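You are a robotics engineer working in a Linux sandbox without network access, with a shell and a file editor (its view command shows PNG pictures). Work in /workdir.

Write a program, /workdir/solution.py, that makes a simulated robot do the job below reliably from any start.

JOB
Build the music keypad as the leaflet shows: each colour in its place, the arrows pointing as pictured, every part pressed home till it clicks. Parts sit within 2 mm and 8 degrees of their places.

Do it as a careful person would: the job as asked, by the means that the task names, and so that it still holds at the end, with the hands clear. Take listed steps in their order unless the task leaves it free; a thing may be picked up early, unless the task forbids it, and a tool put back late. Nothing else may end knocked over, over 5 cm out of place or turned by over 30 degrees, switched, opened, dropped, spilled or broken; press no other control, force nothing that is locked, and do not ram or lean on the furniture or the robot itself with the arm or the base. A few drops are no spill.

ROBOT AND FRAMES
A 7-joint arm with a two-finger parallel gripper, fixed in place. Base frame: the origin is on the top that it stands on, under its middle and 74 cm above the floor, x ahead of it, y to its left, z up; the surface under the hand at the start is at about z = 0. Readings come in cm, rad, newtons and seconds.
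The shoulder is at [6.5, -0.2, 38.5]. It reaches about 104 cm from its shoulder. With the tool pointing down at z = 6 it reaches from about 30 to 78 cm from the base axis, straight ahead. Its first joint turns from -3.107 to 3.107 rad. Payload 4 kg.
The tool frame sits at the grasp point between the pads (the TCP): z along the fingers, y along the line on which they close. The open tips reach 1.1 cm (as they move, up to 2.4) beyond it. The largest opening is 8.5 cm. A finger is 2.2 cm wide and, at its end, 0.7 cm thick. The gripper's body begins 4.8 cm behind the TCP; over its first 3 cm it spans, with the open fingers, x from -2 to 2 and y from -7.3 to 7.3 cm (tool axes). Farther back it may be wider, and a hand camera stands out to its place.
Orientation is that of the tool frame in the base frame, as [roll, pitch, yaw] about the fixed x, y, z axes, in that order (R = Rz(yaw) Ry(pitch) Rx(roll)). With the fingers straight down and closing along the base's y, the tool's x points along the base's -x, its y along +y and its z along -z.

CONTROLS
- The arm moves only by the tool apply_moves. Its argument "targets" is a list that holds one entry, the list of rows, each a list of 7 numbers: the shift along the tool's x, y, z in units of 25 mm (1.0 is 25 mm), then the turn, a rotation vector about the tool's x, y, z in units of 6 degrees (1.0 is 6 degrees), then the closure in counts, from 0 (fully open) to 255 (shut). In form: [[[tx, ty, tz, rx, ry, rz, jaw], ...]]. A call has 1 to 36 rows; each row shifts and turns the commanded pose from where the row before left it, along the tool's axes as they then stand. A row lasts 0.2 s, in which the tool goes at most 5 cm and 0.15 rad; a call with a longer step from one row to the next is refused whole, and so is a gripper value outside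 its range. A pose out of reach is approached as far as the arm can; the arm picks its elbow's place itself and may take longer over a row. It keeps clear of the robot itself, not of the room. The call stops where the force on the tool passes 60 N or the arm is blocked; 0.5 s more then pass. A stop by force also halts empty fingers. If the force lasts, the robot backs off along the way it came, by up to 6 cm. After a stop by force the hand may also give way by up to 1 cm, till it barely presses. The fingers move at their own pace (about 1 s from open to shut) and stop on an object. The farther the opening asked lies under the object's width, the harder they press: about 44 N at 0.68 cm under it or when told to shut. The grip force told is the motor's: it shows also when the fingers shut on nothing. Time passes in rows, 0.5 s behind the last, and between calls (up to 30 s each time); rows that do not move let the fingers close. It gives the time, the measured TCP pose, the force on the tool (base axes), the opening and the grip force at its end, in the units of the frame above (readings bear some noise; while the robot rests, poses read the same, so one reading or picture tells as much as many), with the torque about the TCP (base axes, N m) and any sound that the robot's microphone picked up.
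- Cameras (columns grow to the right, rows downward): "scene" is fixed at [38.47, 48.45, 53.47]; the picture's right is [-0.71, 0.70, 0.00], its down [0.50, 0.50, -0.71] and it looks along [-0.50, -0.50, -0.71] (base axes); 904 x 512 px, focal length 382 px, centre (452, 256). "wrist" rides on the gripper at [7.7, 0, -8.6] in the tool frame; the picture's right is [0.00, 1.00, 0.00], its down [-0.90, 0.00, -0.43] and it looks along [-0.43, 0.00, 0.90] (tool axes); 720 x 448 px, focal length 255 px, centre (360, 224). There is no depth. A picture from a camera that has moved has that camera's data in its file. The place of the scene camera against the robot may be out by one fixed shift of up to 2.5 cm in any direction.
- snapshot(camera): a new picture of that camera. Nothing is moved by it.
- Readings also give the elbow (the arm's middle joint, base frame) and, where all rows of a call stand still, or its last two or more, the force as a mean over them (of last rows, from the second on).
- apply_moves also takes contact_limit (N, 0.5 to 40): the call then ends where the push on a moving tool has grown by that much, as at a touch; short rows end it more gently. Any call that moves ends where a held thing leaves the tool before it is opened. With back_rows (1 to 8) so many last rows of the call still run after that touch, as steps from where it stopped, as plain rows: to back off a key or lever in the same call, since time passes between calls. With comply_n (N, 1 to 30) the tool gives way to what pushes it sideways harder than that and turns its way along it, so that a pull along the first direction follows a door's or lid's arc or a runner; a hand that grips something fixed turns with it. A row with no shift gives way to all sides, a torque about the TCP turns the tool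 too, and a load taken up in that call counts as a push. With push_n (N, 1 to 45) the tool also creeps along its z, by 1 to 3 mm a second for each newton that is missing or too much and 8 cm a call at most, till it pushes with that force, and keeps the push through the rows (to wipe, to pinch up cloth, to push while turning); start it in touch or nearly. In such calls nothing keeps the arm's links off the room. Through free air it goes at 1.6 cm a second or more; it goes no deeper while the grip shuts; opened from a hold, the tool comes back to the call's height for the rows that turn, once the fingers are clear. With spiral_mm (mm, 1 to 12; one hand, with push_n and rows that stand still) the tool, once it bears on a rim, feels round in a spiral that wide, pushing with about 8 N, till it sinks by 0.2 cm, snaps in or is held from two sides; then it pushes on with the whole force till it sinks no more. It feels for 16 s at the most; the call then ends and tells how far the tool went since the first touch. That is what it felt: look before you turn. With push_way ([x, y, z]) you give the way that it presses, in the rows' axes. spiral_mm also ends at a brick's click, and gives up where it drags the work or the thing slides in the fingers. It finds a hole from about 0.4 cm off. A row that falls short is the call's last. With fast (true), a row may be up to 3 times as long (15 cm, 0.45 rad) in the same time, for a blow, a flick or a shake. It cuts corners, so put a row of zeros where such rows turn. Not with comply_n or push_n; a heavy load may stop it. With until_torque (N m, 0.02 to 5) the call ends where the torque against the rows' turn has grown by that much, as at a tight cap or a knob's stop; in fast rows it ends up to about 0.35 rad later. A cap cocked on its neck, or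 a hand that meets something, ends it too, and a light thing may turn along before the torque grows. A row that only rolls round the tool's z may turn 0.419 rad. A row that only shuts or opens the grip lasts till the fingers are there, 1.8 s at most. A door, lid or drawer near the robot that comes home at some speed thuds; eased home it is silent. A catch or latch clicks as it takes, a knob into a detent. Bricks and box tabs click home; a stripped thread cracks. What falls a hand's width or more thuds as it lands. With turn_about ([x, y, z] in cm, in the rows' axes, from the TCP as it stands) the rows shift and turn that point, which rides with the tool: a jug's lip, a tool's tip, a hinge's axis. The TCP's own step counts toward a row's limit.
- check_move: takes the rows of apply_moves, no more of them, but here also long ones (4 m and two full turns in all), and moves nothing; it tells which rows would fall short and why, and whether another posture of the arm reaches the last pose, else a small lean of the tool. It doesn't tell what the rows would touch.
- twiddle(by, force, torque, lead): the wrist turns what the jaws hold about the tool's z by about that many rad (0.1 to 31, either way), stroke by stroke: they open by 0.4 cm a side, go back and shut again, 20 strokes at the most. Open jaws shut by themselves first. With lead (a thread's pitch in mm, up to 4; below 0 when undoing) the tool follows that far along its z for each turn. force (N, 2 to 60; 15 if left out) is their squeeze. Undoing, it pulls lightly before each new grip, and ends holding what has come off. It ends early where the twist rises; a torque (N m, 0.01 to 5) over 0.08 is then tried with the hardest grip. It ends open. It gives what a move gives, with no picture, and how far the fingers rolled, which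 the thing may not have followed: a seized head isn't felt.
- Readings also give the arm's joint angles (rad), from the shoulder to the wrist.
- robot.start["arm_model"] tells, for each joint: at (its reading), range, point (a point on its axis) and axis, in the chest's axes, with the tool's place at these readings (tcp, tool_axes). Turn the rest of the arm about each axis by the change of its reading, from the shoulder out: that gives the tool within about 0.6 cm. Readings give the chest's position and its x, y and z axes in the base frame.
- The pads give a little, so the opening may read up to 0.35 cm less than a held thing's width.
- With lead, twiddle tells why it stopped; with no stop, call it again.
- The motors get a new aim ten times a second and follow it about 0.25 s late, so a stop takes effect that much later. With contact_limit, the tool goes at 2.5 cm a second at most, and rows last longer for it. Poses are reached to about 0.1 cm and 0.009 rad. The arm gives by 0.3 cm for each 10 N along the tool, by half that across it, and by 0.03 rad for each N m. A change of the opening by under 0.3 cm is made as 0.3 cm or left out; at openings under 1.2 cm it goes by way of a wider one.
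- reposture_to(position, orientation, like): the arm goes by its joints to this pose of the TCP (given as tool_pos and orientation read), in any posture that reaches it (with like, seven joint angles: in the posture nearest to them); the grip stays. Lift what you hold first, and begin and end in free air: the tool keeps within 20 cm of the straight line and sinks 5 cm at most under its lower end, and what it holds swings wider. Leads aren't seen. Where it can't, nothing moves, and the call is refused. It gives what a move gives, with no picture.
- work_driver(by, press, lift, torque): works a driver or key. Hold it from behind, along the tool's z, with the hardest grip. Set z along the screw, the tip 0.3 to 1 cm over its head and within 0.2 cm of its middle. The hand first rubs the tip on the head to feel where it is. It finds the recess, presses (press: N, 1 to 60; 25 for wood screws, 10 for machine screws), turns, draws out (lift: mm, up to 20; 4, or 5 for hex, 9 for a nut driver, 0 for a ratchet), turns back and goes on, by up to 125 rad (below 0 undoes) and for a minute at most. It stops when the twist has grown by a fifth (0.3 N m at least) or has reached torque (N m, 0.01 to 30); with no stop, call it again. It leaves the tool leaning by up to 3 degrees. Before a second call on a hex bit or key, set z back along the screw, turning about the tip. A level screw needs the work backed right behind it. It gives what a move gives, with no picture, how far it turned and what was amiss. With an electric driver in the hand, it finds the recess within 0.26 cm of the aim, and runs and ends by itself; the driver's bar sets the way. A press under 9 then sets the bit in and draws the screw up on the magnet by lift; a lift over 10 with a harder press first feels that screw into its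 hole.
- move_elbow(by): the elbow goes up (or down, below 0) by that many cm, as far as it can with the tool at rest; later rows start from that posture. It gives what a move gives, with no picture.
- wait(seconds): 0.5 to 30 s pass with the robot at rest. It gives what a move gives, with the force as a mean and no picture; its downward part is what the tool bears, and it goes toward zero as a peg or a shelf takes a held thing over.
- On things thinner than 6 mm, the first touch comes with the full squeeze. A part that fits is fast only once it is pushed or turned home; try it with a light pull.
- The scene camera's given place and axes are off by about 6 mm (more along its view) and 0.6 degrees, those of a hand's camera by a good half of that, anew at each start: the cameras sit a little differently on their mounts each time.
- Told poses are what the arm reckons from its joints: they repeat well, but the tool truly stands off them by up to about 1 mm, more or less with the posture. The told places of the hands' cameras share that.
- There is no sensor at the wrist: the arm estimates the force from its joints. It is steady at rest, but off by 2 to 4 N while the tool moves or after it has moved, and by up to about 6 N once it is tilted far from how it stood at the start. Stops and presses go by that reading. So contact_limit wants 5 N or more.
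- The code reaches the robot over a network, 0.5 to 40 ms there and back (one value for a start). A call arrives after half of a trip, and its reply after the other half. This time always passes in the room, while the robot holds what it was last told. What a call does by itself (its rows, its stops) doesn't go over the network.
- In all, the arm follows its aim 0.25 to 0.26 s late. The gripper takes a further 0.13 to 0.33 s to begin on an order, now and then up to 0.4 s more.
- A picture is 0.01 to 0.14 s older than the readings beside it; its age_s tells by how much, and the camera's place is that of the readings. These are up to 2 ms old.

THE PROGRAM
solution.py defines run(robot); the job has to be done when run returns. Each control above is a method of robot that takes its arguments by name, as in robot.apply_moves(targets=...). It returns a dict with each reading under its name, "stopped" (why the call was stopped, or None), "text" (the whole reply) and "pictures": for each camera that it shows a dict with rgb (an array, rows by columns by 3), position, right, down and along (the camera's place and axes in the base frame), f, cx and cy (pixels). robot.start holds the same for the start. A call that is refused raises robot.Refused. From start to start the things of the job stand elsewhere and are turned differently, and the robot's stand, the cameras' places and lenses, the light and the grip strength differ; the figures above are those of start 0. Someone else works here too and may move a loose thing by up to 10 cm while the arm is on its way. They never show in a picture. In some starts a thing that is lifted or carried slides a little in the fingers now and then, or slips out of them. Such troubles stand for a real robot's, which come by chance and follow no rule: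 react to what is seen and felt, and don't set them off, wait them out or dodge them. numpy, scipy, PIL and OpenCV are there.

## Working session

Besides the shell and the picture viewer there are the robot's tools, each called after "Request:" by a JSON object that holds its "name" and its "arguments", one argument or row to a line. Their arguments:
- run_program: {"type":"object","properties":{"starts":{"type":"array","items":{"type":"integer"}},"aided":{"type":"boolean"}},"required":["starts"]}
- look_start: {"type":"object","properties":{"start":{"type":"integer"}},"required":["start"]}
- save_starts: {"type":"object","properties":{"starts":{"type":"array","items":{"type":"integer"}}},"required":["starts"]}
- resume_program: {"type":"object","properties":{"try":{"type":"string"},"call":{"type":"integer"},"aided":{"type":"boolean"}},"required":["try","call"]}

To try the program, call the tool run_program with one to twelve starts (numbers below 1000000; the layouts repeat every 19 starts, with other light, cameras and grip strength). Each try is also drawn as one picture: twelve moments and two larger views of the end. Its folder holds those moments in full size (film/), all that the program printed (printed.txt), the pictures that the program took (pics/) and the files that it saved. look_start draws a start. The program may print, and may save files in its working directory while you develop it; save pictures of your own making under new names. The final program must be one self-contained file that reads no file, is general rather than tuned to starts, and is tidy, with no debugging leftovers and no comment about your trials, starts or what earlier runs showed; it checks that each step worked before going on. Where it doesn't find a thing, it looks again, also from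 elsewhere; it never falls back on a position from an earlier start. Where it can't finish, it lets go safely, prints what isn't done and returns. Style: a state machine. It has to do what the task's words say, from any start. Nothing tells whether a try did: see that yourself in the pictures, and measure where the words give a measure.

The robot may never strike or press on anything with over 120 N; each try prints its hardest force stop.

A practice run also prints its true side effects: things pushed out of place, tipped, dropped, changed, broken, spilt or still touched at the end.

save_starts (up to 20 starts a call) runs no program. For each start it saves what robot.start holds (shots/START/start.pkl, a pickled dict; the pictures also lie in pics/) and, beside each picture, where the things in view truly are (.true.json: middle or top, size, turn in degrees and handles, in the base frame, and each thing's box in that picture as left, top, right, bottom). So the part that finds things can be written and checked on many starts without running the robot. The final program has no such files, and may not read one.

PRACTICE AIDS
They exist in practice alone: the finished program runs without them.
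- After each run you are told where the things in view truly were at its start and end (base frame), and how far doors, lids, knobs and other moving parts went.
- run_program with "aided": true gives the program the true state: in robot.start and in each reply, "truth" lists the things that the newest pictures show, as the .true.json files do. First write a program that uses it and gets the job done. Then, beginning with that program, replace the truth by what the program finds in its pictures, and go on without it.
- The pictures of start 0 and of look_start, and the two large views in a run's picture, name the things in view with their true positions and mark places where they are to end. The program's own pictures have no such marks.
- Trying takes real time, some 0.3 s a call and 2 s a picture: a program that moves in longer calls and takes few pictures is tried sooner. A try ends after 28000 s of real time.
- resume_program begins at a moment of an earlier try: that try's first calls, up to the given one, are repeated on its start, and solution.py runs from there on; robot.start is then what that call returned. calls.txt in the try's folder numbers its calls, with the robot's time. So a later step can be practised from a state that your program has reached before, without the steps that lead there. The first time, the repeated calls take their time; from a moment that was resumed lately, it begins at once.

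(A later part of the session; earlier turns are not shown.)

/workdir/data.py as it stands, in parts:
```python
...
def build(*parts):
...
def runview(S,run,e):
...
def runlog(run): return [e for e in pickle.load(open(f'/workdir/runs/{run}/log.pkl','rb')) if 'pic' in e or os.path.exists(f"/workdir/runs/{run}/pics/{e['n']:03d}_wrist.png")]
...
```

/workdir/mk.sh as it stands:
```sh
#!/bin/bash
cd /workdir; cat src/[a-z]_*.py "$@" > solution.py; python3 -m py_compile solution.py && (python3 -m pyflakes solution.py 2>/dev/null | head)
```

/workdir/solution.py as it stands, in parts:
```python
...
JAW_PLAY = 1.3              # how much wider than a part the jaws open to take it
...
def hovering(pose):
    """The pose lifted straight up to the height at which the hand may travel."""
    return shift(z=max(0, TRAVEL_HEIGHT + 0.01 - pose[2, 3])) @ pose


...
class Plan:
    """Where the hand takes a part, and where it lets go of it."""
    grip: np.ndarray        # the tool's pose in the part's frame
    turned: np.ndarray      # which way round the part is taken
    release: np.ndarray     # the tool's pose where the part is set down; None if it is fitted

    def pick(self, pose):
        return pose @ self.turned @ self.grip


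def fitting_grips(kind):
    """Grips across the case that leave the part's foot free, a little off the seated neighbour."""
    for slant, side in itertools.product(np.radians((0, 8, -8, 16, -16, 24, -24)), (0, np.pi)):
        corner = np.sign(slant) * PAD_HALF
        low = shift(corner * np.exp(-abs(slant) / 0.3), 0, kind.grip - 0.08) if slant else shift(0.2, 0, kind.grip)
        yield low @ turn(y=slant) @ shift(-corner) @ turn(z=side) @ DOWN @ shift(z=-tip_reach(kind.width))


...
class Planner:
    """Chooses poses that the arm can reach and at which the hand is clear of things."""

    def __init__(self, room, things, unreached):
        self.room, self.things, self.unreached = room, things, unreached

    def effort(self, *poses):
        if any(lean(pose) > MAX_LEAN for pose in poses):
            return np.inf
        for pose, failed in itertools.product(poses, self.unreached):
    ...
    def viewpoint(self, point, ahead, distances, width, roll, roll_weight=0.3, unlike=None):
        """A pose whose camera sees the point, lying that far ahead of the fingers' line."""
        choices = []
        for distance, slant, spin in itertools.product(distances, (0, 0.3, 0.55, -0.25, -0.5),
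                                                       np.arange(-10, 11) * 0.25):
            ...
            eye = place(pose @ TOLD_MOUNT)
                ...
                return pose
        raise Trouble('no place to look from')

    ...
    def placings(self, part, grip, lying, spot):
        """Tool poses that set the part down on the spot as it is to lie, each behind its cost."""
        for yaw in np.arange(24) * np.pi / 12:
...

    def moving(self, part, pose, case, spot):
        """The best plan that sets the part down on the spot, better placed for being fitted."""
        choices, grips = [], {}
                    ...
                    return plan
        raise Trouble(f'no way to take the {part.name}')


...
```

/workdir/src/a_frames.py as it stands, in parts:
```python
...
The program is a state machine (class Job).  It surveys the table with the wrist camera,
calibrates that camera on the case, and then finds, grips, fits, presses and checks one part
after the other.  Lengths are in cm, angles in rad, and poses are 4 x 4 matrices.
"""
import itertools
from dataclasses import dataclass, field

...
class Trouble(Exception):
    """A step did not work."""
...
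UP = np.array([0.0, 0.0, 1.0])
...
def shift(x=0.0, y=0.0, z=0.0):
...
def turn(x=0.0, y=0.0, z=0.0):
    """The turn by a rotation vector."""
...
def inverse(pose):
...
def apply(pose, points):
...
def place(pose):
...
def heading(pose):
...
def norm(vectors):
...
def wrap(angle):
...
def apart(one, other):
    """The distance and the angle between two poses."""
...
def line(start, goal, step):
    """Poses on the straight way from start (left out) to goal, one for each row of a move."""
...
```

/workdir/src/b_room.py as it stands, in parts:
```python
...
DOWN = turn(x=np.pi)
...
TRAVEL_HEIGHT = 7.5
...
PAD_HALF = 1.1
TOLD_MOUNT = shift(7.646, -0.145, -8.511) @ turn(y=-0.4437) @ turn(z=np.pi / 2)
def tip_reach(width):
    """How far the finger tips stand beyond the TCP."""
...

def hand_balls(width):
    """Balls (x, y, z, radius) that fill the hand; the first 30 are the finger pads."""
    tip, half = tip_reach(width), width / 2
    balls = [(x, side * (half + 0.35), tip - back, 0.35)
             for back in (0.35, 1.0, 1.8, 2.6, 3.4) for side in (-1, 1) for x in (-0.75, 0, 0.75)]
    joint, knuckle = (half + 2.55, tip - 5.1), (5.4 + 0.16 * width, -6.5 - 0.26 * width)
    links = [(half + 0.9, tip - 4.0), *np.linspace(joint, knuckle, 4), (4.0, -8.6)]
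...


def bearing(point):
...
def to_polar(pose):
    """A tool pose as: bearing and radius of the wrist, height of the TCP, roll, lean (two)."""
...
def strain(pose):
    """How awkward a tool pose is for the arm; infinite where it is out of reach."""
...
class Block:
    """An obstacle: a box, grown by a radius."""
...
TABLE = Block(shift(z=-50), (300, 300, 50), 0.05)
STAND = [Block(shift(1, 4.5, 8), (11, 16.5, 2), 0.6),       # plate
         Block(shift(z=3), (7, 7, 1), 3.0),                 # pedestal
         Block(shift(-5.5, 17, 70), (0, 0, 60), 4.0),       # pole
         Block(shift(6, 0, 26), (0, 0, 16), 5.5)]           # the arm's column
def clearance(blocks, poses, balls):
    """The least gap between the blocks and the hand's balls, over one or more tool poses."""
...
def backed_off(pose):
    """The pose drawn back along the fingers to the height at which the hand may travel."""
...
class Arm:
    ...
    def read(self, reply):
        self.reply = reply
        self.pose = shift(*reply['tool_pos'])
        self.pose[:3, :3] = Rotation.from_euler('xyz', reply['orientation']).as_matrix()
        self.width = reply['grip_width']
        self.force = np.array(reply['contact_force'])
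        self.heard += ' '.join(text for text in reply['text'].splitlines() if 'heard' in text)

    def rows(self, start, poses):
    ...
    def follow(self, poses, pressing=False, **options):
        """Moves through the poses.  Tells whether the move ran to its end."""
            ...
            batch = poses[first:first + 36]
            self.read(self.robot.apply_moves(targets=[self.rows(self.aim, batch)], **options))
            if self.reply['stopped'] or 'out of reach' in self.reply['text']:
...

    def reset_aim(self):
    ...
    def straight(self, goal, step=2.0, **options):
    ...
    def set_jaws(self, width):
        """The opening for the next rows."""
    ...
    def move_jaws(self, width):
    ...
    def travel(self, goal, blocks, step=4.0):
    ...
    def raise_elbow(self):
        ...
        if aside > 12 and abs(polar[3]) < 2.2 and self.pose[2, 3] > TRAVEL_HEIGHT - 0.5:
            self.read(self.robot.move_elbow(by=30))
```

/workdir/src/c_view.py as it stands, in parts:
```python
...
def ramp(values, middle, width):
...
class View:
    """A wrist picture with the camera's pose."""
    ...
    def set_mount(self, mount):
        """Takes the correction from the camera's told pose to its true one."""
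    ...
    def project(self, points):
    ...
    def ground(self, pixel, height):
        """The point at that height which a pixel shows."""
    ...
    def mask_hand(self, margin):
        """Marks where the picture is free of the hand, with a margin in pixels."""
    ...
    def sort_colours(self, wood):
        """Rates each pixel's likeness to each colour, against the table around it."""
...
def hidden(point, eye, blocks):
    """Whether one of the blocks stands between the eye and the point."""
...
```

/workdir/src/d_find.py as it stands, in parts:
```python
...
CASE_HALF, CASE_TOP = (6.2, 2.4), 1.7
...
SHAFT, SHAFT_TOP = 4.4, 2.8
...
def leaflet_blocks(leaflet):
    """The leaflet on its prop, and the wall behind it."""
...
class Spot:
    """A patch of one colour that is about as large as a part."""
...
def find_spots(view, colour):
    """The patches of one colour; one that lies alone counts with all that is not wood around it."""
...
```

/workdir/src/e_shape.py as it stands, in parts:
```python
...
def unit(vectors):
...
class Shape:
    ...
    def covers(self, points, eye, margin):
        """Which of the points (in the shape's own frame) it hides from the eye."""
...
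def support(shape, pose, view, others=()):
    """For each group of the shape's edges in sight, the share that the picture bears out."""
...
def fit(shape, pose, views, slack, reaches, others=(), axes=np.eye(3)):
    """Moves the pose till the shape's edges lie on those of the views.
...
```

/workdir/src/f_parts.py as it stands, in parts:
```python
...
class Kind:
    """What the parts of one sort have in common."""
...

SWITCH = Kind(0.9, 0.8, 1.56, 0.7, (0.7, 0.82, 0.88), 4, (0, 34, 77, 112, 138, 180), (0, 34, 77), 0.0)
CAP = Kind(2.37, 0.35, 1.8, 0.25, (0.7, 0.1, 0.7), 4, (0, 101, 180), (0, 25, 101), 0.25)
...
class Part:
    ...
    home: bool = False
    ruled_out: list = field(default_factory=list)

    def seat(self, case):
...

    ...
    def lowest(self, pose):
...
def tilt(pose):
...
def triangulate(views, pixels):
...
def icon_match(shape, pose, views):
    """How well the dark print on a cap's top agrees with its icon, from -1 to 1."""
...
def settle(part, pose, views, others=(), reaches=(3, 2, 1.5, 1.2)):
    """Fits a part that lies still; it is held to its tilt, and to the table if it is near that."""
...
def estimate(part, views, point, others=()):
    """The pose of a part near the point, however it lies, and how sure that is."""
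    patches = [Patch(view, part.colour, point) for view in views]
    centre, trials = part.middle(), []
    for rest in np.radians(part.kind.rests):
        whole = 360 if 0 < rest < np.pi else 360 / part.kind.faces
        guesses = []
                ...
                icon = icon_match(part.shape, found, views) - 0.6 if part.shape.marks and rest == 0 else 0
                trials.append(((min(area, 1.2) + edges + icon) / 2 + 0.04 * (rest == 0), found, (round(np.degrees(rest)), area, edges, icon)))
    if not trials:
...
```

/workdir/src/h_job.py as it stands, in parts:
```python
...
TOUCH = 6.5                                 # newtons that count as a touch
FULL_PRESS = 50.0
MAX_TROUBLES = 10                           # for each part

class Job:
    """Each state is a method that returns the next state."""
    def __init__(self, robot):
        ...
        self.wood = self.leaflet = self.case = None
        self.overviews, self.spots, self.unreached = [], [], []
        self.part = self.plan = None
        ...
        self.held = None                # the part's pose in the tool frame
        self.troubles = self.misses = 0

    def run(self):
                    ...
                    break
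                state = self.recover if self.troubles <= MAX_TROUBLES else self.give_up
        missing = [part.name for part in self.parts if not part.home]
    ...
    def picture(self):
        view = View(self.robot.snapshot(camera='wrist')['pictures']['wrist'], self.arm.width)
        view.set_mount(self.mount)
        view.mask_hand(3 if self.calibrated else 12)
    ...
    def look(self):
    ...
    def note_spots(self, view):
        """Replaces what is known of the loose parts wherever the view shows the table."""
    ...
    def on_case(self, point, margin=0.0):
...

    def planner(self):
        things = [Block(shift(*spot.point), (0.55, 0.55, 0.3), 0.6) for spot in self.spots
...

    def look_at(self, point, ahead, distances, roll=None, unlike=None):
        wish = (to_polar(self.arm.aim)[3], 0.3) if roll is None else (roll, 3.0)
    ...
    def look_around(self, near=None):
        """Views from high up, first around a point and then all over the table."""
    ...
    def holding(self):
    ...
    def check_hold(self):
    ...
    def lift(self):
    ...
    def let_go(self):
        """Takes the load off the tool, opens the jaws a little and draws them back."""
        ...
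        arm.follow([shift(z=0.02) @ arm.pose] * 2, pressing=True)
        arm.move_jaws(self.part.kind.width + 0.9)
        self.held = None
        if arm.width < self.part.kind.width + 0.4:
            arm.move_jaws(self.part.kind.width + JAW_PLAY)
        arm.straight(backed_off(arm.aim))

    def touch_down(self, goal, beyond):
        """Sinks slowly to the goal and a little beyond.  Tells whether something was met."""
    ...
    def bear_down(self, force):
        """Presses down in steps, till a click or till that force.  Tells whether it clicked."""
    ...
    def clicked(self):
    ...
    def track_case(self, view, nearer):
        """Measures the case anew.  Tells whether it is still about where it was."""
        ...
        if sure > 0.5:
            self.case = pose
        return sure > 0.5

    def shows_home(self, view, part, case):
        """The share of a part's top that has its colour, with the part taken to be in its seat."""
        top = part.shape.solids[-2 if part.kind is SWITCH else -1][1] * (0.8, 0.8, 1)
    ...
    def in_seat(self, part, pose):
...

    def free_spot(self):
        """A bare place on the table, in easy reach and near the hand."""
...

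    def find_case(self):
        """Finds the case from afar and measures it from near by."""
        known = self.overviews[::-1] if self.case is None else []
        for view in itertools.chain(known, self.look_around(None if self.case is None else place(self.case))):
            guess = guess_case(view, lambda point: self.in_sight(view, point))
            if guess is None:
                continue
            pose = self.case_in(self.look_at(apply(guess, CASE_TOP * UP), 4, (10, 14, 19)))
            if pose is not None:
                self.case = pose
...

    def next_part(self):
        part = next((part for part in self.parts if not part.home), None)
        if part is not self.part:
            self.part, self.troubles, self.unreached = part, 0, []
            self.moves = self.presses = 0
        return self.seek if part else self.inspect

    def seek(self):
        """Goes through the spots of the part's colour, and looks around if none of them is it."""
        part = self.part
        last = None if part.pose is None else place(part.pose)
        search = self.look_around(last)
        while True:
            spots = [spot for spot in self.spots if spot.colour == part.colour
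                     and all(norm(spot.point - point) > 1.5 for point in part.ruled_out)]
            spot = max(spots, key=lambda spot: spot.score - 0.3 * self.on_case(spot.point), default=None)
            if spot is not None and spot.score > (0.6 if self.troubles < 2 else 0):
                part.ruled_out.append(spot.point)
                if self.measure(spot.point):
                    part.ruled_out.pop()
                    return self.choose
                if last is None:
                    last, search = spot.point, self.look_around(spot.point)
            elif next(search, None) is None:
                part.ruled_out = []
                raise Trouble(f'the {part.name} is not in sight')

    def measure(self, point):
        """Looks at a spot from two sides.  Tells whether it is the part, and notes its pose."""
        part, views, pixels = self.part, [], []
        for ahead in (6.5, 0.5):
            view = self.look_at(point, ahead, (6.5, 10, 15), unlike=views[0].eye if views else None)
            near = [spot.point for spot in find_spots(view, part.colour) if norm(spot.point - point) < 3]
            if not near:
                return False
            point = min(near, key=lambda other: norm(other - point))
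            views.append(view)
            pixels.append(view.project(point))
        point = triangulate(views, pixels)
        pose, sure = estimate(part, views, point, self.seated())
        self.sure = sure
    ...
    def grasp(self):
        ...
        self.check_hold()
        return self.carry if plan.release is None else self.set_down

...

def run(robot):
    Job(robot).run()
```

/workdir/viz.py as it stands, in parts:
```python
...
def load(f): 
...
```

```bash
cd /workdir && cp -r src src_018 && cat > src/g_plan.py <<'E'


# ---------------------------------------------------------------------------------- planning

MAX_LEAN = np.radians(56)
JAW_PLAYS = (1.3, 0.7)      # how much wider than a part the jaws open to take it


def lean(pose):
    return np.arccos(np.clip(-pose[2, 2], -1, 1))


def hovering(pose):
    """The pose lifted straight up to the height at which the hand may travel."""
    return shift(z=max(0, TRAVEL_HEIGHT + 0.01 - pose[2, 3])) @ pose


def cheapest_first(choices):
    """Tuples that begin with a cost, in its order and without the impossible ones."""
    return sorted((choice for choice in choices if np.isfinite(choice[0])),
                  key=lambda choice: choice[0])


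@dataclass
class Plan:
    """Where the hand takes a part, and where it lets go of it."""
    grip: np.ndarray            # the tool's pose in the part's frame
    turned: np.ndarray          # which way round the part is taken
    opening: float
    release: np.ndarray = None  # the tool's pose where the part is set down; None if it is fitted
    rough: bool = False         # the grip is not square on the part's faces

    def pick(self, pose):
        return pose @ self.turned @ self.grip


def fitting_grips(kind):
    """Grips across the case that leave the part's foot free, a little off the seated neighbour."""
    for slant, side in itertools.product(np.radians((0, 8, -8, 16, -16, 24, -24)), (0, np.pi)):
        corner = np.sign(slant) * PAD_HALF
        low = shift(0.45, 0, kind.grip)
        if slant:
            low = shift(corner * np.exp(-abs(slant) / 0.3), 0, kind.grip - 0.08)
        tips = low @ turn(y=slant) @ shift(-corner) @ turn(z=side) @ DOWN
        yield tips @ shift(z=-tip_reach(kind.width))


@functools.cache
def turning_grip(part, slant, before, after):
    """A slanted grip that clears the table at both tilts of the part, behind the share it covers."""
    half, low, high = part.kind.band
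    face = np.array([(x, 0, z) for x in np.linspace(-half, half, 9) for z in np.linspace(low, high, 5)])
    tilts = [shift(z=-part.lowest(turn(y=angle))) @ turn(y=angle) for angle in (before, after)]
    best = 0, None
    for aside, depth in itertools.product(np.linspace(-1, 1, 11), np.arange(-0.3, 0.8, 0.05)):
        tips = shift(*part.middle()) @ turn(y=slant) @ DOWN @ shift(aside, 0, depth)
        ends = apply(tips, [(-PAD_HALF, 0, 0), (PAD_HALF, 0, 0)])
        gaps = [apply(lying, ends)[:, 2].min() for lying in tilts]
        if gaps[0] > 0.2 and gaps[1] > 0.15 - part.kind.drop:
            x, _, z = apply(inverse(tips), face).T
            covered = np.mean(ramp(-abs(x), -PAD_HALF, 0.3) * ramp(-z, 0, 0.3)) - 0.02 * abs(aside)
            if covered > best[0]:
                best = covered, tips @ shift(z=-tip_reach(part.kind.width))
    return best


class Planner:
    """Chooses poses that the arm can reach and at which the hand is clear of things."""

    def __init__(self, room, things, failed):
        self.room, self.things, self.failed = room, things, failed

    def effort(self, *poses):
        if any(lean(pose) > MAX_LEAN for pose in poses):
            return np.inf
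        for pose, failed in itertools.product(poses, self.failed):
            if norm(place(pose) - place(failed)) < 1.5 and apart(pose, failed)[1] < 0.2:
                return np.inf
        return max(strain(pose) for pose in poses) + 3 * lean(poses[0])

    def is_clear(self, low, high, width, blocks=()):
        poses = [low, *line(low, high, 1.0)]
        return clearance([*self.room, *blocks], poses, hand_balls(width)) > 0

    def viewpoint(self, point, ahead, distances, width, roll, roll_weight, unlike=None):
        """A pose whose camera sees the point, lying that far ahead of the fingers' line."""
        choices = []
        slants, spins = (0, 0.3, 0.55, -0.25, -0.5), np.arange(-10, 11) * 0.25
        for distance, slant, spin in itertools.product(distances, slants, spins):
            pose = (shift(*point) @ turn(z=bearing(point)) @ turn(y=slant) @ turn(z=spin)
                    @ DOWN @ shift(-ahead, 0, -distance))
            eye = place(pose @ TOLD_MOUNT)
            cost = self.effort(pose) + 0.15 * distance + roll_weight * abs(spin - roll)
            if unlike is not None:
                cost += 25 * max(0, 0.33 - norm(unit(eye - point) - unit(unlike - point)))
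            if pose[2, 3] > TRAVEL_HEIGHT - 1:
                choices.append((cost, pose, eye))
        for _, pose, eye in cheapest_first(choices):
            if self.is_clear(pose, pose, width) and not hidden(point, eye, self.room[1:]):
                return pose
        raise Trouble('no place to look from')

    def opening(self, pick, width):
        """How wide the jaws may open to take only a thing of that width; 0 if there is no room."""
        bulky = [block for block in self.things if block.half[0] > 0.4]
        between = np.vstack([pad_balls(0), pad_balls(width / 2)])
        if clearance([TABLE, *bulky], pick, between) > 0:
            for play in JAW_PLAYS:
                if self.is_clear(pick, backed_off(pick), width + play, self.things):
                    return width + play
        return 0

    def fitting(self, part, pose, case):
        """The easiest plan that takes the part straight to its seat, behind its cost."""
        choices = []
        for grip in fitting_grips(part.kind):
            seated = part.seat(case) @ grip
            cost = self.effort(seated, hovering(seated)) + 6 * lean(seated) - 0.2 * grip[0, 0]
            if np.isfinite(cost) and self.is_clear(seated, hovering(seated), part.kind.width + 1):
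                for k in range(part.turns):
                    turned = turn(z=2 * np.pi * k / part.turns)
                    pick = pose @ turned @ grip
                    if abs(pick[2, 1]) < 0.15:
                        choices.append((cost + self.effort(pick, backed_off(pick)), grip, turned))
        for cost, grip, turned in cheapest_first(choices):
            if opening := self.opening(pose @ turned @ grip, part.kind.width):
                return cost, Plan(grip, turned, opening)
        return np.inf, None

    def placings(self, part, grip, lying, spot):
        """Tool poses that set the part down on the spot as it is to lie, each behind its cost."""
        for yaw in np.arange(24) * np.pi / 12:
            pose = shift(*spot[:2], -part.lowest(lying)) @ turn(z=bearing(spot) + yaw) @ lying
            release = pose @ grip
            sideways = abs(np.sin(yaw)) * lean(release)
            yield self.effort(release, hovering(release)) + sideways, release

    def can_release(self, release):
        return self.is_clear(shift(z=0.6) @ release, hovering(release), 3.2, self.things)

    def turnings(self, part, pose):
        """Ways to take the part and tip it toward upright: cost, plan, and the tilts from and to."""
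        for k in range(part.kind.faces):
            turned = turn(z=2 * np.pi * k / part.kind.faces)
            if abs((pose @ turned)[2, 1]) > 0.15 or (k % (part.kind.faces // 4) and part.turns > 4
                                                     and not 0.5 < tilt(pose) < 2.6):
                continue
            before = round(float(np.arctan2(-(pose @ turned)[2, 0], pose[2, 2])), 2)
            goals = {(sign * after, 4 * after) for after in np.radians(part.kind.landings)
                     for sign in (1, -1) if after < max(0.1, abs(before) - 0.3)}
            goals |= {(before, 4 * abs(before) + 3)} if abs(before) > 0.1 else set()
            slants = {sign * angle for angle in np.radians((0, 15, 30, 38, 45, 52)) for sign in (1, -1)}
            for (after, still_to_do), slant in itertools.product(goals, slants):
                if abs(wrap(slant - before + after)) > MAX_LEAN:
                    continue
                covered, grip = turning_grip(part, slant - before, before, after)
                if covered > 0.3:
                    pick = pose @ turned @ grip
                    cost = self.effort(pick, backed_off(pick)) + still_to_do - 3 * covered
                    if np.isfinite(cost) and (opening := self.opening(pick, part.kind.width)):
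                        yield cost, Plan(grip, turned, opening), before, after

    def leads_on(self, part, pose, case):
        """Whether a part that is let go in that pose can then be fitted or tipped further."""
        angle = np.arctan2(-pose[2, 0], pose[2, 2])
        rest = min(np.radians(part.kind.rests), key=lambda rest: abs(rest - abs(angle)))
        pose = pose @ turn(y=np.sign(angle) * rest - angle)
        pose = shift(z=-part.lowest(pose)) @ pose
        return bool(self.fitting(part, pose, case)[1]) or any(
            abs(after) < abs(before) - 0.3 for _, _, before, after in self.turnings(part, pose))

    def moving(self, part, pose, case, spot):
        """The best plan that sets the part down on the spot, better placed for being fitted."""
        choices = [(cost + more, replace(plan, release=release))
                   for cost, plan, _, after in self.turnings(part, pose)
                   for more, release in self.placings(part, plan.grip, turn(y=after), spot)]
        plans = (plan for _, plan in cheapest_first(choices) if self.can_release(plan.release))
        plans = list(itertools.islice(plans, 120))
        for plan in plans:
            placed = plan.release @ inverse(plan.grip)
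            if self.leads_on(part, placed if tilt(placed) > 0.1 else placed @ inverse(plan.turned), case):
                return plan
        return plans[0] if plans else None

    def putting(self, part, grip, pose, spot):
        """A tool pose that sets the part down on the spot, tilted as it is in the given pose."""
        lying = shift(*-place(pose)) @ pose
        for _, release in cheapest_first(self.placings(part, grip, lying, spot)):
            if self.can_release(release):
                return release
        raise Trouble(f'no way to set the {part.name} down')

    def clearing(self, part, pose, spot):
        """A plan that takes a hemmed-in or crooked part by any two sides, to set it down free."""
        centre = apply(pose, part.middle())
        corners = apply(pose, part.shape.corners()) - centre
        choices = []
        for yaw, slant in itertools.product(np.arange(24) * np.pi / 12, (0, 0.3, -0.3, 0.6, -0.6)):
            axes = turn(z=yaw) @ turn(y=slant) @ DOWN
            across = corners @ axes[:3, 1]
            width = np.ptp(across)
            middle = shift(*centre) @ axes @ shift(0, across.min() + width / 2, -tip_reach(width))
            cost = self.effort(middle, backed_off(middle)) + 2 * width
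            for aside, depth in itertools.product(np.arange(-3, 4) * 0.35, np.arange(-1, 5) * 0.16):
                pick = middle @ shift(aside, 0, depth)
                choices.append((cost + 3 * aside ** 2 - 6 * min(depth, 0.5), pick, max(width, 1.6)))
        for _, pick, width in cheapest_first(choices):
            if opening := self.opening(pick, width):
                grip = inverse(pose) @ pick
                return Plan(grip, np.eye(4), opening, self.putting(part, grip, pose, spot), rough=True)
        self.failed.clear()
        raise Trouble(f'no way to take the {part.name}')
E
python3 - <<'E'
import re
def sub(f,a,b,n=1):
    s=open(f).read(); assert s.count(a)>=1,(f,a); open(f,'w').write(s.replace(a,b) if n==0 else s.replace(a,b,n))
sub('src/a_frames.py','import itertools\nfrom dataclasses import dataclass, field','import functools\nimport itertools\nfrom dataclasses import dataclass, replace')
sub('src/b_room.py','''def hand_balls(width):
    """Balls (x, y, z, radius) that fill the hand; the first 30 are the finger pads."""
    tip, half = tip_reach(width), width / 2
    balls = [(x, side * (half + 0.35), tip - back, 0.35)
             for back in (0.35, 1.0, 1.8, 2.6, 3.4) for side in (-1, 1) for x in (-0.75, 0, 0.75)]
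''','''@functools.cache
def pad_balls(width):
    """Balls (x, y, z, radius) that fill the finger pads, out to their corners."""
    tip, half = tip_reach(width), width / 2
    balls = [(x, half + 0.35, tip - back, 0.35)
             for back in (0.35, 1.0, 1.8, 2.6, 3.4) for x in (-0.75, 0, 0.75)]
    balls += [(x, half + y, tip, 0) for x in (-PAD_HALF, 0, PAD_HALF) for y in (0, 0.7)]
    return np.vstack([balls, np.multiply(balls, (1, -1, 1, 1))])


@functools.cache
def hand_balls(width):
    """Balls that fill the whole hand: pads, links, body, wrist and camera."""
    tip, half = tip_reach(width), width / 2
    balls = list(pad_balls(width))
''')
sub('src/f_parts.py','SWITCH = Kind(0.9, 0.8, 1.56, 0.7,','SWITCH = Kind(0.9, 0.8, 1.56, 0.56,')
sub('src/f_parts.py','''    ruled_out: list = field(default_factory=list)
''','')
sub('src/f_parts.py','''    centre, trials = part.middle(), []
''','''    centre, trials = part.middle(), []
    expected = UP if part.pose is None else part.pose[:3, 2]
''')
sub('src/f_parts.py','+ 0.04 * (rest == 0), found','+ 0.03 * found[:3, 2] @ expected, found')
sub('src/b_room.py','''        self.heard += ' '.join(text for text in reply['text'].splitlines() if 'heard' in text)
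''','''        self.listen(reply)

    def listen(self, reply):
        self.heard += ' '.join(text for text in reply['text'].splitlines() if 'heard' in text)
''')
E
python3 - <<'E'
s=open('/workdir/src/h_job.py').read()
def sub(a,b):
    global s
    assert s.count(a)==1,a; s=s.replace(a,b)
def between(a,b,new):
    global s
    i=s.index(a);j=s.index(b,i); s=s[:i]+new+s[j:]
sub('MAX_TROUBLES = 10 ','MAX_TROUBLES = 24 ')
sub('self.overviews, self.spots, self.unreached = [], [], []','self.overviews, self.spots = [], []\n        self.failed = []                # tool poses that did not work for this part')
sub('''        self.troubles = self.misses = 0
''','''        self.vague = False              # the part's pose is known only roughly
        self.hold_width = 0.0
        self.loose = False              # the part did not go home under the fingers
        self.troubles = self.moves = self.misses = self.slides = self.inspections = 0
''')
sub('state = self.recover if self.troubles <= MAX_TROUBLES else self.give_up','''patience = MAX_TROUBLES + 2 * self.holding()
                state = self.recover if self.troubles <= patience else self.give_up''')
sub('''        view = View(self.robot.snapshot(camera='wrist')['pictures']['wrist'], self.arm.width)
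''','''        reply = self.robot.snapshot(camera='wrist')
        self.arm.listen(reply)
        view = View(reply['pictures']['wrist'], self.arm.width)
''')
between('    def planner(self):','    def look_at(','''    def is_neighbour(self, spot):
        """Whether a spot is a loose thing other than the part that is being worked on."""
        if self.on_case(spot.point) or spot.score < 0.5:
            return False
        if self.part is None or self.part.pose is None:
            return True
        gap = norm(spot.point - apply(self.part.pose, self.part.middle()))
        return gap > (1.9 if spot.colour in (self.part.colour, 'grey') else 1.3)

    def planner(self):
        things = [Block(shift(*spot.point), (0.55, 0.55, 0.3), 0.6)
                  for spot in self.spots if self.is_neighbour(spot)]
        if self.case is not None:
            things.append(Block(self.case, (*CASE_HALF, CASE_TOP), 0.03))
            things.append(Block(self.case @ shift(SHAFT), (0.3, 0.3, SHAFT_TOP), 0.0))
            things += [Block(seat @ shift(z=low[0, 2]), (low[:, 0].max(),) * 2 + (high[0, 2] - low[0, 2],), 0.05)
                       for shape, seat in self.seated() for low, high, _ in shape.solids[-2:]]
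        return Planner(self.room, things, self.failed)

    def go(self, goal):
        try:
            self.arm.travel(goal, self.room)
        except Trouble:
            if self.held is not None:
                self.check_hold()
            self.failed.append(goal)
            raise

''')
sub('''        arm.move_jaws(self.part.kind.width + 0.9)
        self.held = None
        if arm.width < self.part.kind.width + 0.4:
            arm.move_jaws(self.part.kind.width + JAW_PLAY)
''','''        width = max(arm.width, self.part.kind.width)
        arm.move_jaws(width + 0.9)
        self.held = None
        if arm.width < width + 0.4:
            arm.move_jaws(width + 1.3)
''')
between('    def free_spot(self):','    def free_spot(self):','''    def seen_in_seat(self, part, view):
        """Whether the view shows the part in its seat: its edges, its colour and its icon."""
        others = [(shape, seat) for shape, seat in self.seated() if shape is not part.shape]
        slack = (0.2, 0.2, 0.08, 0, 0, 0.05)
        pose = fit(part.shape, part.seat(self.case), [view], slack, (3, 2, 1.5), others)
        shares = [support(part.shape, pose, view, others)[0], self.shows_home(view, part, self.case)]
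        if part.shape.marks:
            shares.append(icon_match(part.shape, pose, [view]))
        self.share = np.round(shares, 2), place(inverse(part.seat(self.case)) @ pose)
        return min(shares) > 0.4 and self.in_seat(part, pose)

    def has_slid(self, view):
        """Whether the opening or the view shows that the part has shifted in the fingers."""
        pose = fit(self.part.shape, view.tool @ self.held, [view], (0.3, 0.1, 0, 0, 0, 0),
                   (3, 2, 1.5, 1.2), axes=view.tool[:3, :3])
        offset = norm(place(pose) - place(view.tool @ self.held))
        self.seen = place(inverse(view.tool) @ pose) - place(self.held), support(self.part.shape, pose, view)[0]
        return (offset > 0.11 or abs(self.arm.width - self.hold_width) > 0.08
                or support(self.part.shape, pose, view)[0] < 0.45)

''')
between('    def next_part(self):','def run(robot):','''    def next_part(self):
        part = next((part for part in self.parts if not part.home), None)
        if part is not self.part:
            self.part, self.failed, self.loose = part, [], False
            self.troubles = self.moves = self.slides = 0
            self.arm.heard = ''
        return self.seek if part else self.inspect

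    def seek(self):
        """Goes through the spots of the part's colour, and looks around if none of them is it."""
        part = self.part
        last = None if part.pose is None else place(part.pose)
        least = 0.6 if last is None and self.troubles < 2 else 0.1
        search, tried, best = self.look_around(last), [], (0, None, [])

        def promise(spot):
            if last is None:
                return spot.score - 0.3 * self.on_case(spot.point)
            return spot.score - 0.04 * norm(spot.point - last)

        while best[0] < 0.5:
            spots = [spot for spot in self.spots if spot.colour == part.colour and spot.score > least
                     and all(norm(spot.point - point) > 1.5 for point in tried)]
            if spots:
                tried.append(max(spots, key=promise).point)
                best = max(best, self.measure(tried[-1]), key=lambda found: found[0])
                if last is None:
                    search = self.look_around(tried[0]) if len(tried) == 1 else search
            elif next(search, None) is None:
                break
        self.sure = best[0]
        if best[0] < 0.25:
            raise Trouble(f'the {part.name} is not in sight')
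        self.vague, part.pose, self.views = best[0] < 0.5, best[1], best[2]
        return self.choose

    def measure(self, point):
        """Looks at a spot from two sides: how surely it is the part, its pose, and the views."""
        part, views, pixels = self.part, [], []
        for ahead in (6.5, 0.5):
            view = self.look_at(point, ahead, (6.5, 10, 15), unlike=views[0].eye if views else None)
            height = CASE_TOP + 0.9 if self.on_case(point) else 0.9
            near = [view.ground(view.project(spot.point), height) for spot in find_spots(view, part.colour)]
            near = [other for other in near if norm((other - point)[:2]) < 3]
            if not near:
                return 0, None, views
            point = min(near, key=lambda other: norm(other - point))
            views.append(view)
            pixels.append(view.project(point))
        point = triangulate(views, pixels)
        pose, sure = estimate(part, views, point, self.seated())
        rivals = [other for other in self.parts if other.colour == part.colour and other is not part]
        if any(estimate(other, views, point)[1] > sure for other in rivals):
            return 0, None, views
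        return sure, pose, views

    def choose(self):
        """Plans to fit the part at once or, where that cannot be done, to set it down better."""
        part = self.part
        raised = part.lowest(part.pose) > 0.35
        if self.on_case(place(part.pose), 3) and not any(
                self.track_case(view, [(part.shape, part.pose)]) for view in self.views):
            self.relocate_case()
        if self.in_seat(part, part.pose) and not (self.loose or self.vague):
            part.home = part.clicked
            return self.next_part if part.home else self.press
        if raised and part.clicked:
            self.relocate_case()
            raise Trouble(f'the {part.name} has clicked but is not seen in its seat')
        planner, spot = self.planner(), self.free_spot()
        cost, self.plan = np.inf, None
        if not self.vague:
            cost, self.plan = planner.fitting(part, part.pose, self.case)
            if raised or cost > (np.inf if self.moves else 4.5) or self.plan is None:
                self.plan = planner.moving(part, part.pose, self.case, spot) or self.plan
        self.plan = self.plan or planner.clearing(part, part.pose, spot)
        return self.grasp

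    def grasp(self):
        arm, part, plan = self.arm, self.part, self.plan
        arm.set_jaws(plan.opening)
        self.go(backed_off(plan.pick(part.pose)))
        view = self.look()
        if not plan.rough:
            pose = settle(part, part.pose, [*self.views, view], self.seated())
            self.sure = support(part.shape, pose, view, self.seated())[0]
            if self.sure < 0.45:
                self.failed += [plan.pick(part.pose)] * (self.troubles % 2)
                raise Trouble(f'the {part.name} is no longer where it was')
            part.pose = pose
        pick = plan.pick(part.pose)
        self.failed.append(pick)
        arm.straight(pick @ shift(z=-2.2))
        if not arm.straight(pick, 0.5, contact_limit=TOUCH + 1) and apart(arm.pose, pick)[0] > 0.2:
            raise Trouble('the fingers met something')
        arm.move_jaws(0)
        least = part.kind.width - (0.06 if part.kind is SWITCH else 0.25) if plan.release is None else 0.7
        if not least < arm.width < plan.opening - 0.3:
            self.let_go()
            raise Trouble(f'the {part.name} was not gripped well')
        self.failed.pop()
        self.held, self.hold_width = inverse(arm.pose) @ part.pose @ plan.turned, arm.width
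        if not plan.rough:
            self.held[:3, :3], self.held[1, 3] = inverse(plan.grip)[:3, :3], 0
        self.spots = [spot for spot in self.spots if self.is_neighbour(spot)]
        self.misses, self.loose, part.clicked, arm.heard = 0, False, False, ''
        self.lift()
        self.check_hold()
        return self.carry if plan.release is None else self.set_down

    def carry(self):
        self.go(hovering(self.part.seat(self.case) @ inverse(self.held)))
        return self.insert

    def insert(self):
        """Measures the case once more, and pushes the held part into its seat."""
        arm, part = self.arm, self.part
        self.check_hold()
        view = self.look()
        if not self.track_case(view, [(part.shape, view.tool @ self.held)]):
            return self.find_case
        if self.has_slid(view):
            self.slides += 1
            if self.slides % 3:
                raise Trouble(f'the {part.name} slid in the fingers')
        goal = part.seat(self.case) @ inverse(self.held)
        arm.straight(shift(z=part.kind.entry + 0.4) @ goal, 1.0)
        self.check_hold()
        self.touch_down(goal, 0.6)
        self.height = arm.pose[2, 3] - goal[2, 3]
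        self.check_hold()
        self.bear_down(14 if part.kind is SWITCH else 24)
        height = self.height2 = arm.pose[2, 3] - goal[2, 3]
        if self.clicked() or -0.4 < height < (0.4 if part.kind is SWITCH else 0.3):
            part.pose = part.seat(self.case)
            self.let_go()
            return self.verify
        self.misses += 1
        arm.follow([shift(z=0.02) @ arm.pose], pressing=True)
        self.lift()
        if self.misses > 1:
            raise Trouble(f'the {part.name} does not go in')
        return self.insert

    def press(self):
        """Presses a part that is in its seat home with the shut fingers."""
        arm, part, planner = self.arm, self.part, self.planner()
        top = part.seat(self.case) @ shift(z=2 * part.middle()[2] - part.kind.grip)
        goal = min((top @ grip for grip in fitting_grips(part.kind)), key=lambda pose: (
            planner.effort(pose, hovering(pose)) + 6 * lean(pose) + 0.3 * apart(pose, arm.aim)[1]))
        arm.set_jaws(0)
        self.go(hovering(goal))
        arm.move_jaws(0)
        arm.straight(shift(z=0.7) @ goal, 1.0)
        self.touch_down(goal, 0.8)
        self.bear_down(FULL_PRESS)
        height = self.height2 = arm.pose[2, 3] - goal[2, 3]
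        arm.follow([shift(z=0.02) @ arm.pose] * 2, pressing=True)
        self.lift()
        if not self.clicked():
            self.misses += 1
            self.loose = height > 0.2
            if self.loose or (self.misses < 3 and height > -0.4):
                raise Trouble(f'the {part.name} did not click')
            part.clicked = height > -0.4
        return self.verify

    def verify(self):
        """Checks in a picture that the part is in its seat, the right way round."""
        part = self.part
        part.clicked |= self.clicked()
        self.arm.move_jaws(3.0)
        view = self.look()
        if not self.track_case(view, [(part.shape, part.seat(self.case))]):
            return self.find_case
        if not self.seen_in_seat(part, view):
            raise Trouble(f'the {part.name} is not seen in its seat')
        part.home = part.clicked
        return self.next_part if part.home else self.press

    def set_down(self):
        arm, part, release = self.arm, self.part, self.plan.release
        self.go(hovering(release))
        arm.straight(shift(z=1.2) @ release)
        self.check_hold()
        self.touch_down(release, 0.8)
        part.pose = arm.pose @ self.held
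        self.let_go()
        self.spots.append(Spot(part.colour, apply(part.pose, part.middle()), 1.0))
        self.moves += 1
        if self.moves > 8:
            raise Trouble(f'the {part.name} is still not ready to be fitted')
        return self.seek

    def recover(self):
        """Draws back after a step that did not work, and finds where to go on."""
        arm, part = self.arm, self.part
        arm.reset_aim()
        if self.leaflet is None:
            return self.survey
        if self.held is None and arm.pose[2, 3] < TRAVEL_HEIGHT - 0.3:
            arm.straight(backed_off(arm.aim))
        self.lift()
        if self.held is not None:
            if self.holding():
                return self.put_aside
            part.pose, self.held = arm.pose @ self.held, None
            part.clicked = self.clicked()
            self.spots = [spot for spot in self.spots if spot.colour != part.colour]
        return self.next_part if self.calibrated else self.find_case

    def put_aside(self):
        """Sets the held part down as it is, to take it anew."""
        self.plan.release = self.planner().putting(
            self.part, inverse(self.held), self.arm.pose @ self.held, self.free_spot())
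        return self.set_down

    def inspect(self):
        """Looks over the finished keypad; a part that two views miss is sought again."""
        doubted = [part for part in self.parts if part.kind is not SWITCH]
        for roll in (0.8, -0.8):
            view = self.look_at(apply(self.case, CASE_TOP * UP), 4, (9, 13, 18), roll)
            if not self.track_case(view, []):
                raise Trouble('the keypad is not where it was')
            doubted = [part for part in doubted if not self.seen_in_seat(part, view)]
            if not doubted:
                return None
        self.inspections += 1
        for part in doubted:
            part.home = False
        return self.next_part if self.inspections < 3 else None

    def give_up(self):
        """Lowers what is still held till it touches, lets go and lifts the hand clear."""
        self.arm.reset_aim()
        if self.held is not None and self.holding():
            self.touch_down(shift(z=-self.part.lowest(self.arm.aim @ self.held)) @ self.arm.aim, 0.5)
            self.let_go()
        self.lift()
        return None


''')
sub('''    def find_case(self):
        """Finds the case from afar and measures it from near by."""
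        known''','''    def find_case(self):
        self.relocate_case()
        if not self.calibrated:
            return self.calibrate
        return self.next_part if self.held is None else self.carry

    def relocate_case(self):
        """Finds the case from afar and measures it from near by."""
        known''')
sub('''                self.case = pose
                if not self.calibrated:
                    return self.calibrate
                return self.next_part if self.held is None else self.carry
''','''                self.case = pose
                return
''')
sub('''                raise Trouble('the keypad is not where it was')''','''                self.relocate_case()
                raise Trouble('the keypad was not where it had been')''')
open('/workdir/src/h_job.py','w').write(s)
E
cat > src/dev_run.py <<'E'


import pickle, time, traceback
class Spy:
    def __init__(s, robot):
        s.r = robot; s.truth = {}; s.Refused = robot.Refused; s.start = robot.start; s.n = 0; s.pics = []; s.maxf = 0; s.upd(robot.start)
    def upd(s, r):
        for t in (r.get('truth') or []): s.truth[t['name'].replace('key ', '').replace('volume ', '')] = t
    def __getattr__(s, k):
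        def call(**kw):
            s.n += 1
            r = getattr(s.r, k)(**kw); s.upd(r)
            if k == 'snapshot':
                s.last = dict(r['pictures'][kw['camera']]); s.last['rgb'] = cv2.imencode('.jpg', s.last['rgb'], [cv2.IMWRITE_JPEG_QUALITY, 99, cv2.IMWRITE_JPEG_SAMPLING_FACTOR, cv2.IMWRITE_JPEG_SAMPLING_FACTOR_444])[1]
                if 'heard' in r['text']: log('     snapshot heard', r['text'][-80:])
                return r
            if 'contact_force' in r: s.maxf = max(s.maxf, norm(np.array(r['contact_force'])))
            if k != 'move_elbow' and (r.get('stopped') or 'heard' in r['text'] or 'reach' in r['text'] or (k == 'apply_moves' and norm(np.array(r['contact_force'])) > 6)):
                st = r.get('stopped') or ''
                log('     #%d' % s.n, r.get('tool_pos'), r.get('contact_force'), r.get('grip_width'), 'touch' if 'changed by as much' in st else st[:90], *[l for l in r['text'].splitlines() if 'heard' in l or 'reach' in l])
            return r
        return call
LOG = open('log.txt', 'w')
np.set_printoptions(suppress=True, linewidth=200, precision=2)
def log(*a):
    print(*[round(float(x), 2) if isinstance(x, (float, np.floating)) else x for x in a], file=LOG, flush=True)
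SUM = []
class Dev(Job):
    def picture(self):
        v = Job.picture(self); sp = self.robot
        sp.pics.append(dict(pic=sp.last, n=sp.n, state=self.state, part=self.part and self.part.name, held=self.held, case=self.case, pose=self.part and self.part.pose, mount=self.mount, wood=self.wood, width=v.width, truth=dict(sp.truth), home=[p.name for p in self.parts if p.home], leaflet=self.leaflet))
        return v
    def has_slid(self, view):
        r = Job.has_slid(self, view); t = self.robot.truth.get(self.part.name)
        log('  inhand', r, *self.seen, 'w', self.hold_width, self.arm.width, 'true', self.terr(view.tool @ self.held, view.tool), t and t['tilt'])
        return r
    def measure(self, point):
        r = Job.measure(self, point); log('  measure', point, r[0], r[1] is not None and np.degrees(tilt(r[1]))); return r
    def seen_in_seat(self, part, view):
        r = Job.seen_in_seat(self, part, view); log('  share', part.name, r, *self.share, 'case', self.sure, place(self.case)); return r
    def terr(self, pose, tool):
        t = self.robot.truth.get(self.part.name)
        if not t: return ''
        return tool[:3, :3].T @ (apply(pose, self.part.middle()) - t['centre'])
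    def restore(self):
        L = pickle.load(open(f'/workdir/runs/{RESUME[0]}/log.pkl', 'rb')); now = [e for e in L if e['n'] > RESUME[1]][0]
        self.mount, self.wood, self.leaflet, self.case, self.calibrated = now['mount'], now['wood'], now['leaflet'], now['case'], True
        self.room = [TABLE, *STAND, *leaflet_blocks(self.leaflet)]
        for p in self.parts: p.home = p.clicked = p.name in now['home']
        for e in L:
            if e['n'] <= RESUME[1] and e['held'] is None:
                p = dict(e['pic']); p['rgb'] = cv2.imdecode(p['rgb'], 1); v = View(p, e['width']); v.set_mount(self.mount); v.mask_hand(6); v.sort_colours(self.wood)
                if e['state'] == 'survey': self.overviews.append(v)
                self.note_spots(v)
        self.arm.set_jaws(self.arm.width); self.robot.n = RESUME[1]
        return self.next_part
def sp_t(self):
    t = self.robot.truth.get(self.part.name); return t and (t['centre'], t['tilt'])
def wrapstate(name):
    f = getattr(Job, name)
    def g(self):
        if name == 'survey' and RESUME: return self.restore()
        self.state = name; log(name, '#%d' % self.robot.n, self.part and self.part.name, 't', self.arm.reply['t'])
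        try:
            r = HOOK[name](self) if name in HOOK else None
            r = r or f(self)
        except (Trouble, self.robot.Refused) as e: log('  TROUBLE', e, getattr(self, 'sure', ''), self.part and sp_t(self)); SUM.append(f'{name}:{e}'); raise
        if name == 'survey': log('  votes', self.votes, len(self.overviews), place(self.leaflet), np.degrees(heading(self.leaflet)))
        if name == 'calibrate': log('  ', place(self.mount), np.round(self.errors, 2), place(self.case))
        if name == 'seek': log('  sure', self.sure, place(self.part.pose), 'tilt', np.degrees(tilt(self.part.pose)), self.terr(self.part.pose, np.eye(4)), sp_t(self))
        if name == 'choose' and r == self.grasp: log('  pick', to_polar(self.plan.pick(self.part.pose)), 'to', to_polar(self.plan.release if self.plan.release is not None else self.part.seat(self.case) @ self.plan.grip), 'FIT' if self.plan.release is None else 'ROUGH' if self.plan.rough else 'MOVE', self.plan.opening)
        if name == 'grasp': log('  w', self.hold_width, 'held', place(self.held), 'sure', self.sure)
        if name == 'insert' and r != self.find_case:
            log('   case', self.sure, 'height', self.height, self.height2, '->', r.__name__)
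            if r != self.verify: SUM.append(f'{self.part.name}>{r.__name__}')
        if name == 'press': log('  height', self.height2)
        if name == 'set_down': SUM.append(f'{self.part.name} set down')
        return r
    g.__name__ = name; setattr(Dev, name, g)
HOOK = {}; RESUME = None
for n in 'survey find_case calibrate seek choose grasp carry insert press verify set_down recover put_aside inspect give_up'.split(): wrapstate(n)
def run(robot):
    sp = Spy(robot); job = Dev(sp); t = time.process_time()
    try: job.run()
    except Exception: traceback.print_exc(); log(traceback.format_exc())
    import collections; print(dict(collections.Counter(s for s in SUM if ':' not in s)), 'calls', sp.n, 'pics', len(sp.pics), 't', job.arm.reply['t'], 'cpu', round(time.process_time() - t), 'maxf', round(sp.maxf))
    pickle.dump(sp.pics, open('log.pkl', 'wb'))
E
./mk.sh src/dev_run.py
cat > t8.py <<'E'
from data import *
import time
S=build()
L=runlog('018_start3')
class R: start=dict(tool_pos=[30,0,20],orientation=[3.14,0,3.14],grip_width=3,contact_force=[0,0,0],text='')
def job_at(L,n,run=None):
    j=S.Job(R); now=[e for e in L if e['n']>n][0]
    j.mount,j.wood,j.leaflet,j.case,j.calibrated=now['mount'],now['wood'],now['leaflet'],now['case'],True
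    j.room=[S.TABLE,*S.STAND,*S.leaflet_blocks(j.leaflet)]
    for p in j.parts: p.home=p.name in now['home']
    for e in [e for e in L if e['n']<=n and e['held'] is None]:
        if e['state']=='survey' or e['n']>n-40:
            v=runview(S,run,dict(e,wood=j.wood,mount=j.mount))
            if e['state']=='survey': j.overviews.append(v)
            j.note_spots(v)
    j.part=[p for p in j.parts if p.name==now['part']][0]; j.part.pose=now['pose']
    return j
if __name__=='__main__':
  for n in (199,216,247,265,314):
    j=job_at(L,n);P=j.planner();t=time.time();spot=j.free_spot();t1=time.time()
    plan=P.moving(j.part,j.part.pose,j.case,spot);t2=time.time()
    r=P.clearing(j.part,j.part.pose,spot);t3=time.time()
    print(n,S.place(j.part.pose),round(np.degrees(S.tilt(j.part.pose))),spot,np.round([t1-t,t2-t1,t3-t2],1))
    for p in (plan,r):
        if p: print('   ',S.to_polar(p.pick(j.part.pose)),S.to_polar(p.release),round(np.degrees(S.tilt(p.release@S.inverse(p.grip)))),p.opening)
    print('    ',sorted({(round(np.degrees(b)),round(np.degrees(a))) for _,_,b,a in P.turnings(j.part,j.part.pose)}))
E
python3 t8.py
```

```text
199 [35.88  24.544  1.043] 180 [44.359 28.227  0.   ] [0.2 1.6 0.1]
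    [ 0.513 60.414  2.722 -0.292  0.226  0.754] [ 0.796 29.972  2.544 -0.424 -0.243 -0.539] 101 3.1
    [ 0.688 38.668  2.618 -0.426 -0.     0.   ] [ 0.634 47.625  2.625 -0.    -0.     0.   ] 180 3.1707031293576384
     [(-180, -180), (-180, -101), (180, -101), (180, 101), (180, 180)]
216 [44.372 28.271  0.899] 102 [49.187 19.47   0.   ] [0.2 0.6 0.1]
    [ 0.635 48.296  2.658  0.006 -0.     0.004] [ 0.424 47.886  2.664 -0.    -0.    -0.   ] 102 3.1
    [ 0.635 48.143  2.568  1.459 -0.    -0.   ] [ 0.413 47.435  2.575  0.01  -0.    -0.   ] 102 2.9000000000000004
     [(102, 102)]
247 [44.573 23.463  1.037] 180 [38.417 29.062  0.   ] [0.2 1.5 0.1]
    [ 0.055 49.295  2.716 -1.152  0.719  0.32 ] [ 1.06  28.908  2.544 -0.853 -0.446 -0.389] 101 3.1
    [ 0.546 45.148  2.612 -0.023 -0.     0.   ] [ 0.731 43.537  2.625 -0.    -0.     0.   ] 180 3.1866623623498906
     [(-180, -180), (-180, -101), (-180, 101), (180, -101), (180, 101), (180, 180)]
265 [38.472 29.103  0.92 ] 103 [45.782 23.987  0.   ] [0.3 0.8 0.1]
    [ 0.734 42.962  2.673 -0.275 -0.    -0.005] [ 0.543 45.942  2.667 -0.    -0.     0.   ] 103 3.1
    [ 0.734 43.141  2.583  1.361 -0.    -0.   ] [ 0.553 46.491  2.58  -0.01  -0.     0.   ] 103 2.9000000000000004
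     [(-103, -103)]
314 [30.766 29.674  0.857] 103 [42.378 28.505  0.   ] [0.2 0.4 0.1]
    [ 0.872 39.122  2.518 -1.396 -0.     0.   ] [ 0.674 46.427  2.586 -0.01  -0.    -0.   ] 103 3.0740947245257617
     []
```

```bash
cd /workdir && ls src && wc -l solution.py && python3 -m pyflakes solution.py; sed -n '/    def next_part/,/    def carry/p' src/h_job.py | head -130
```

```text
a_frames.py
b_room.py
c_view.py
d_find.py
dev_collect.py
dev_run.py
dev_t.py
e_shape.py
f_parts.py
g_plan.py
h_job.py
1848 solution.py
    def next_part(self):
        part = next((part for part in self.parts if not part.home), None)
        if part is not self.part:
            self.part, self.failed, self.loose = part, [], False
            self.troubles = self.moves = self.slides = 0
            self.arm.heard = ''
        return self.seek if part else self.inspect

    def seek(self):
        """Goes through the spots of the part's colour, and looks around if none of them is it."""
        part = self.part
        last = None if part.pose is None else place(part.pose)
        least = 0.6 if last is None and self.troubles < 2 else 0.1
        search, tried, best = self.look_around(last), [], (0, None, [])

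        def promise(spot):
            if last is None:
                return spot.score - 0.3 * self.on_case(spot.point)
            return spot.score - 0.04 * norm(spot.point - last)

        while best[0] < 0.5:
            spots = [spot for spot in self.spots if spot.colour == part.colour and spot.score > least
                     and all(norm(spot.point - point) > 1.5 for point in tried)]
            if spots:
                tried.append(max(spots, key=promise).point)
                best = max(best, self.measure(tried[-1]), key=lambda found: found[0])
                if last is None:
                    search = self.look_around(tried[0]) if len(tried) == 1 else search
            elif next(search, None) is None:
                break
        self.sure = best[0]
        if best[0] < 0.25:
            raise Trouble(f'the {part.name} is not in sight')
        self.vague, part.pose, self.views = best[0] < 0.5, best[1], best[2]
        return self.choose

    def measure(self, point):
        """Looks at a spot from two sides: how surely it is the part, its pose, and the views."""
        part, views, pixels = self.part, [], []
        for ahead in (6.5, 0.5):
            view = self.look_at(point, ahead, (6.5, 10, 15), unlike=views[0].eye if views else None)
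            height = CASE_TOP + 0.9 if self.on_case(point) else 0.9
            near = [view.ground(view.project(spot.point), height) for spot in find_spots(view, part.colour)]
            near = [other for other in near if norm((other - point)[:2]) < 3]
            if not near:
                return 0, None, views
            point = min(near, key=lambda other: norm(other - point))
            views.append(view)
            pixels.append(view.project(point))
        point = triangulate(views, pixels)
        pose, sure = estimate(part, views, point, self.seated())
        rivals = [other for other in self.parts if other.colour == part.colour and other is not part]
        if any(estimate(other, views, point)[1] > sure for other in rivals):
            return 0, None, views
        return sure, pose, views

    def choose(self):
        """Plans to fit the part at once or, where that cannot be done, to set it down better."""
        part = self.part
        raised = part.lowest(part.pose) > 0.35
        if self.on_case(place(part.pose), 3) and not any(
                self.track_case(view, [(part.shape, part.pose)]) for view in self.views):
            self.relocate_case()
        if self.in_seat(part, part.pose) and not (self.loose or self.vague):
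            part.home = part.clicked
            return self.next_part if part.home else self.press
        if raised and part.clicked:
            self.relocate_case()
            raise Trouble(f'the {part.name} has clicked but is not seen in its seat')
        planner, spot = self.planner(), self.free_spot()
        cost, self.plan = np.inf, None
        if not self.vague:
            cost, self.plan = planner.fitting(part, part.pose, self.case)
            if raised or cost > (np.inf if self.moves else 4.5) or self.plan is None:
                self.plan = planner.moving(part, part.pose, self.case, spot) or self.plan
        self.plan = self.plan or planner.clearing(part, part.pose, spot)
        return self.grasp

    def grasp(self):
        arm, part, plan = self.arm, self.part, self.plan
        arm.set_jaws(plan.opening)
        self.go(backed_off(plan.pick(part.pose)))
        view = self.look()
        if not plan.rough:
            pose = settle(part, part.pose, [*self.views, view], self.seated())
            self.sure = support(part.shape, pose, view, self.seated())[0]
            if self.sure < 0.45:
                self.failed += [plan.pick(part.pose)] * (self.troubles % 2)
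                raise Trouble(f'the {part.name} is no longer where it was')
            part.pose = pose
        pick = plan.pick(part.pose)
        self.failed.append(pick)
        arm.straight(pick @ shift(z=-2.2))
        if not arm.straight(pick, 0.5, contact_limit=TOUCH + 1) and apart(arm.pose, pick)[0] > 0.2:
            raise Trouble('the fingers met something')
        arm.move_jaws(0)
        least = part.kind.width - (0.06 if part.kind is SWITCH else 0.25) if plan.release is None else 0.7
        if not least < arm.width < plan.opening - 0.3:
            self.let_go()
            raise Trouble(f'the {part.name} was not gripped well')
        self.failed.pop()
        self.held, self.hold_width = inverse(arm.pose) @ part.pose @ plan.turned, arm.width
        if not plan.rough:
            self.held[:3, :3], self.held[1, 3] = inverse(plan.grip)[:3, :3], 0
        self.spots = [spot for spot in self.spots if self.is_neighbour(spot)]
        self.misses, self.loose, part.clicked, arm.heard = 0, False, False, ''
        self.lift()
        self.check_hold()
        return self.carry if plan.release is None else self.set_down
    def carry(self):
python3.13: No module named pyflakes
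```

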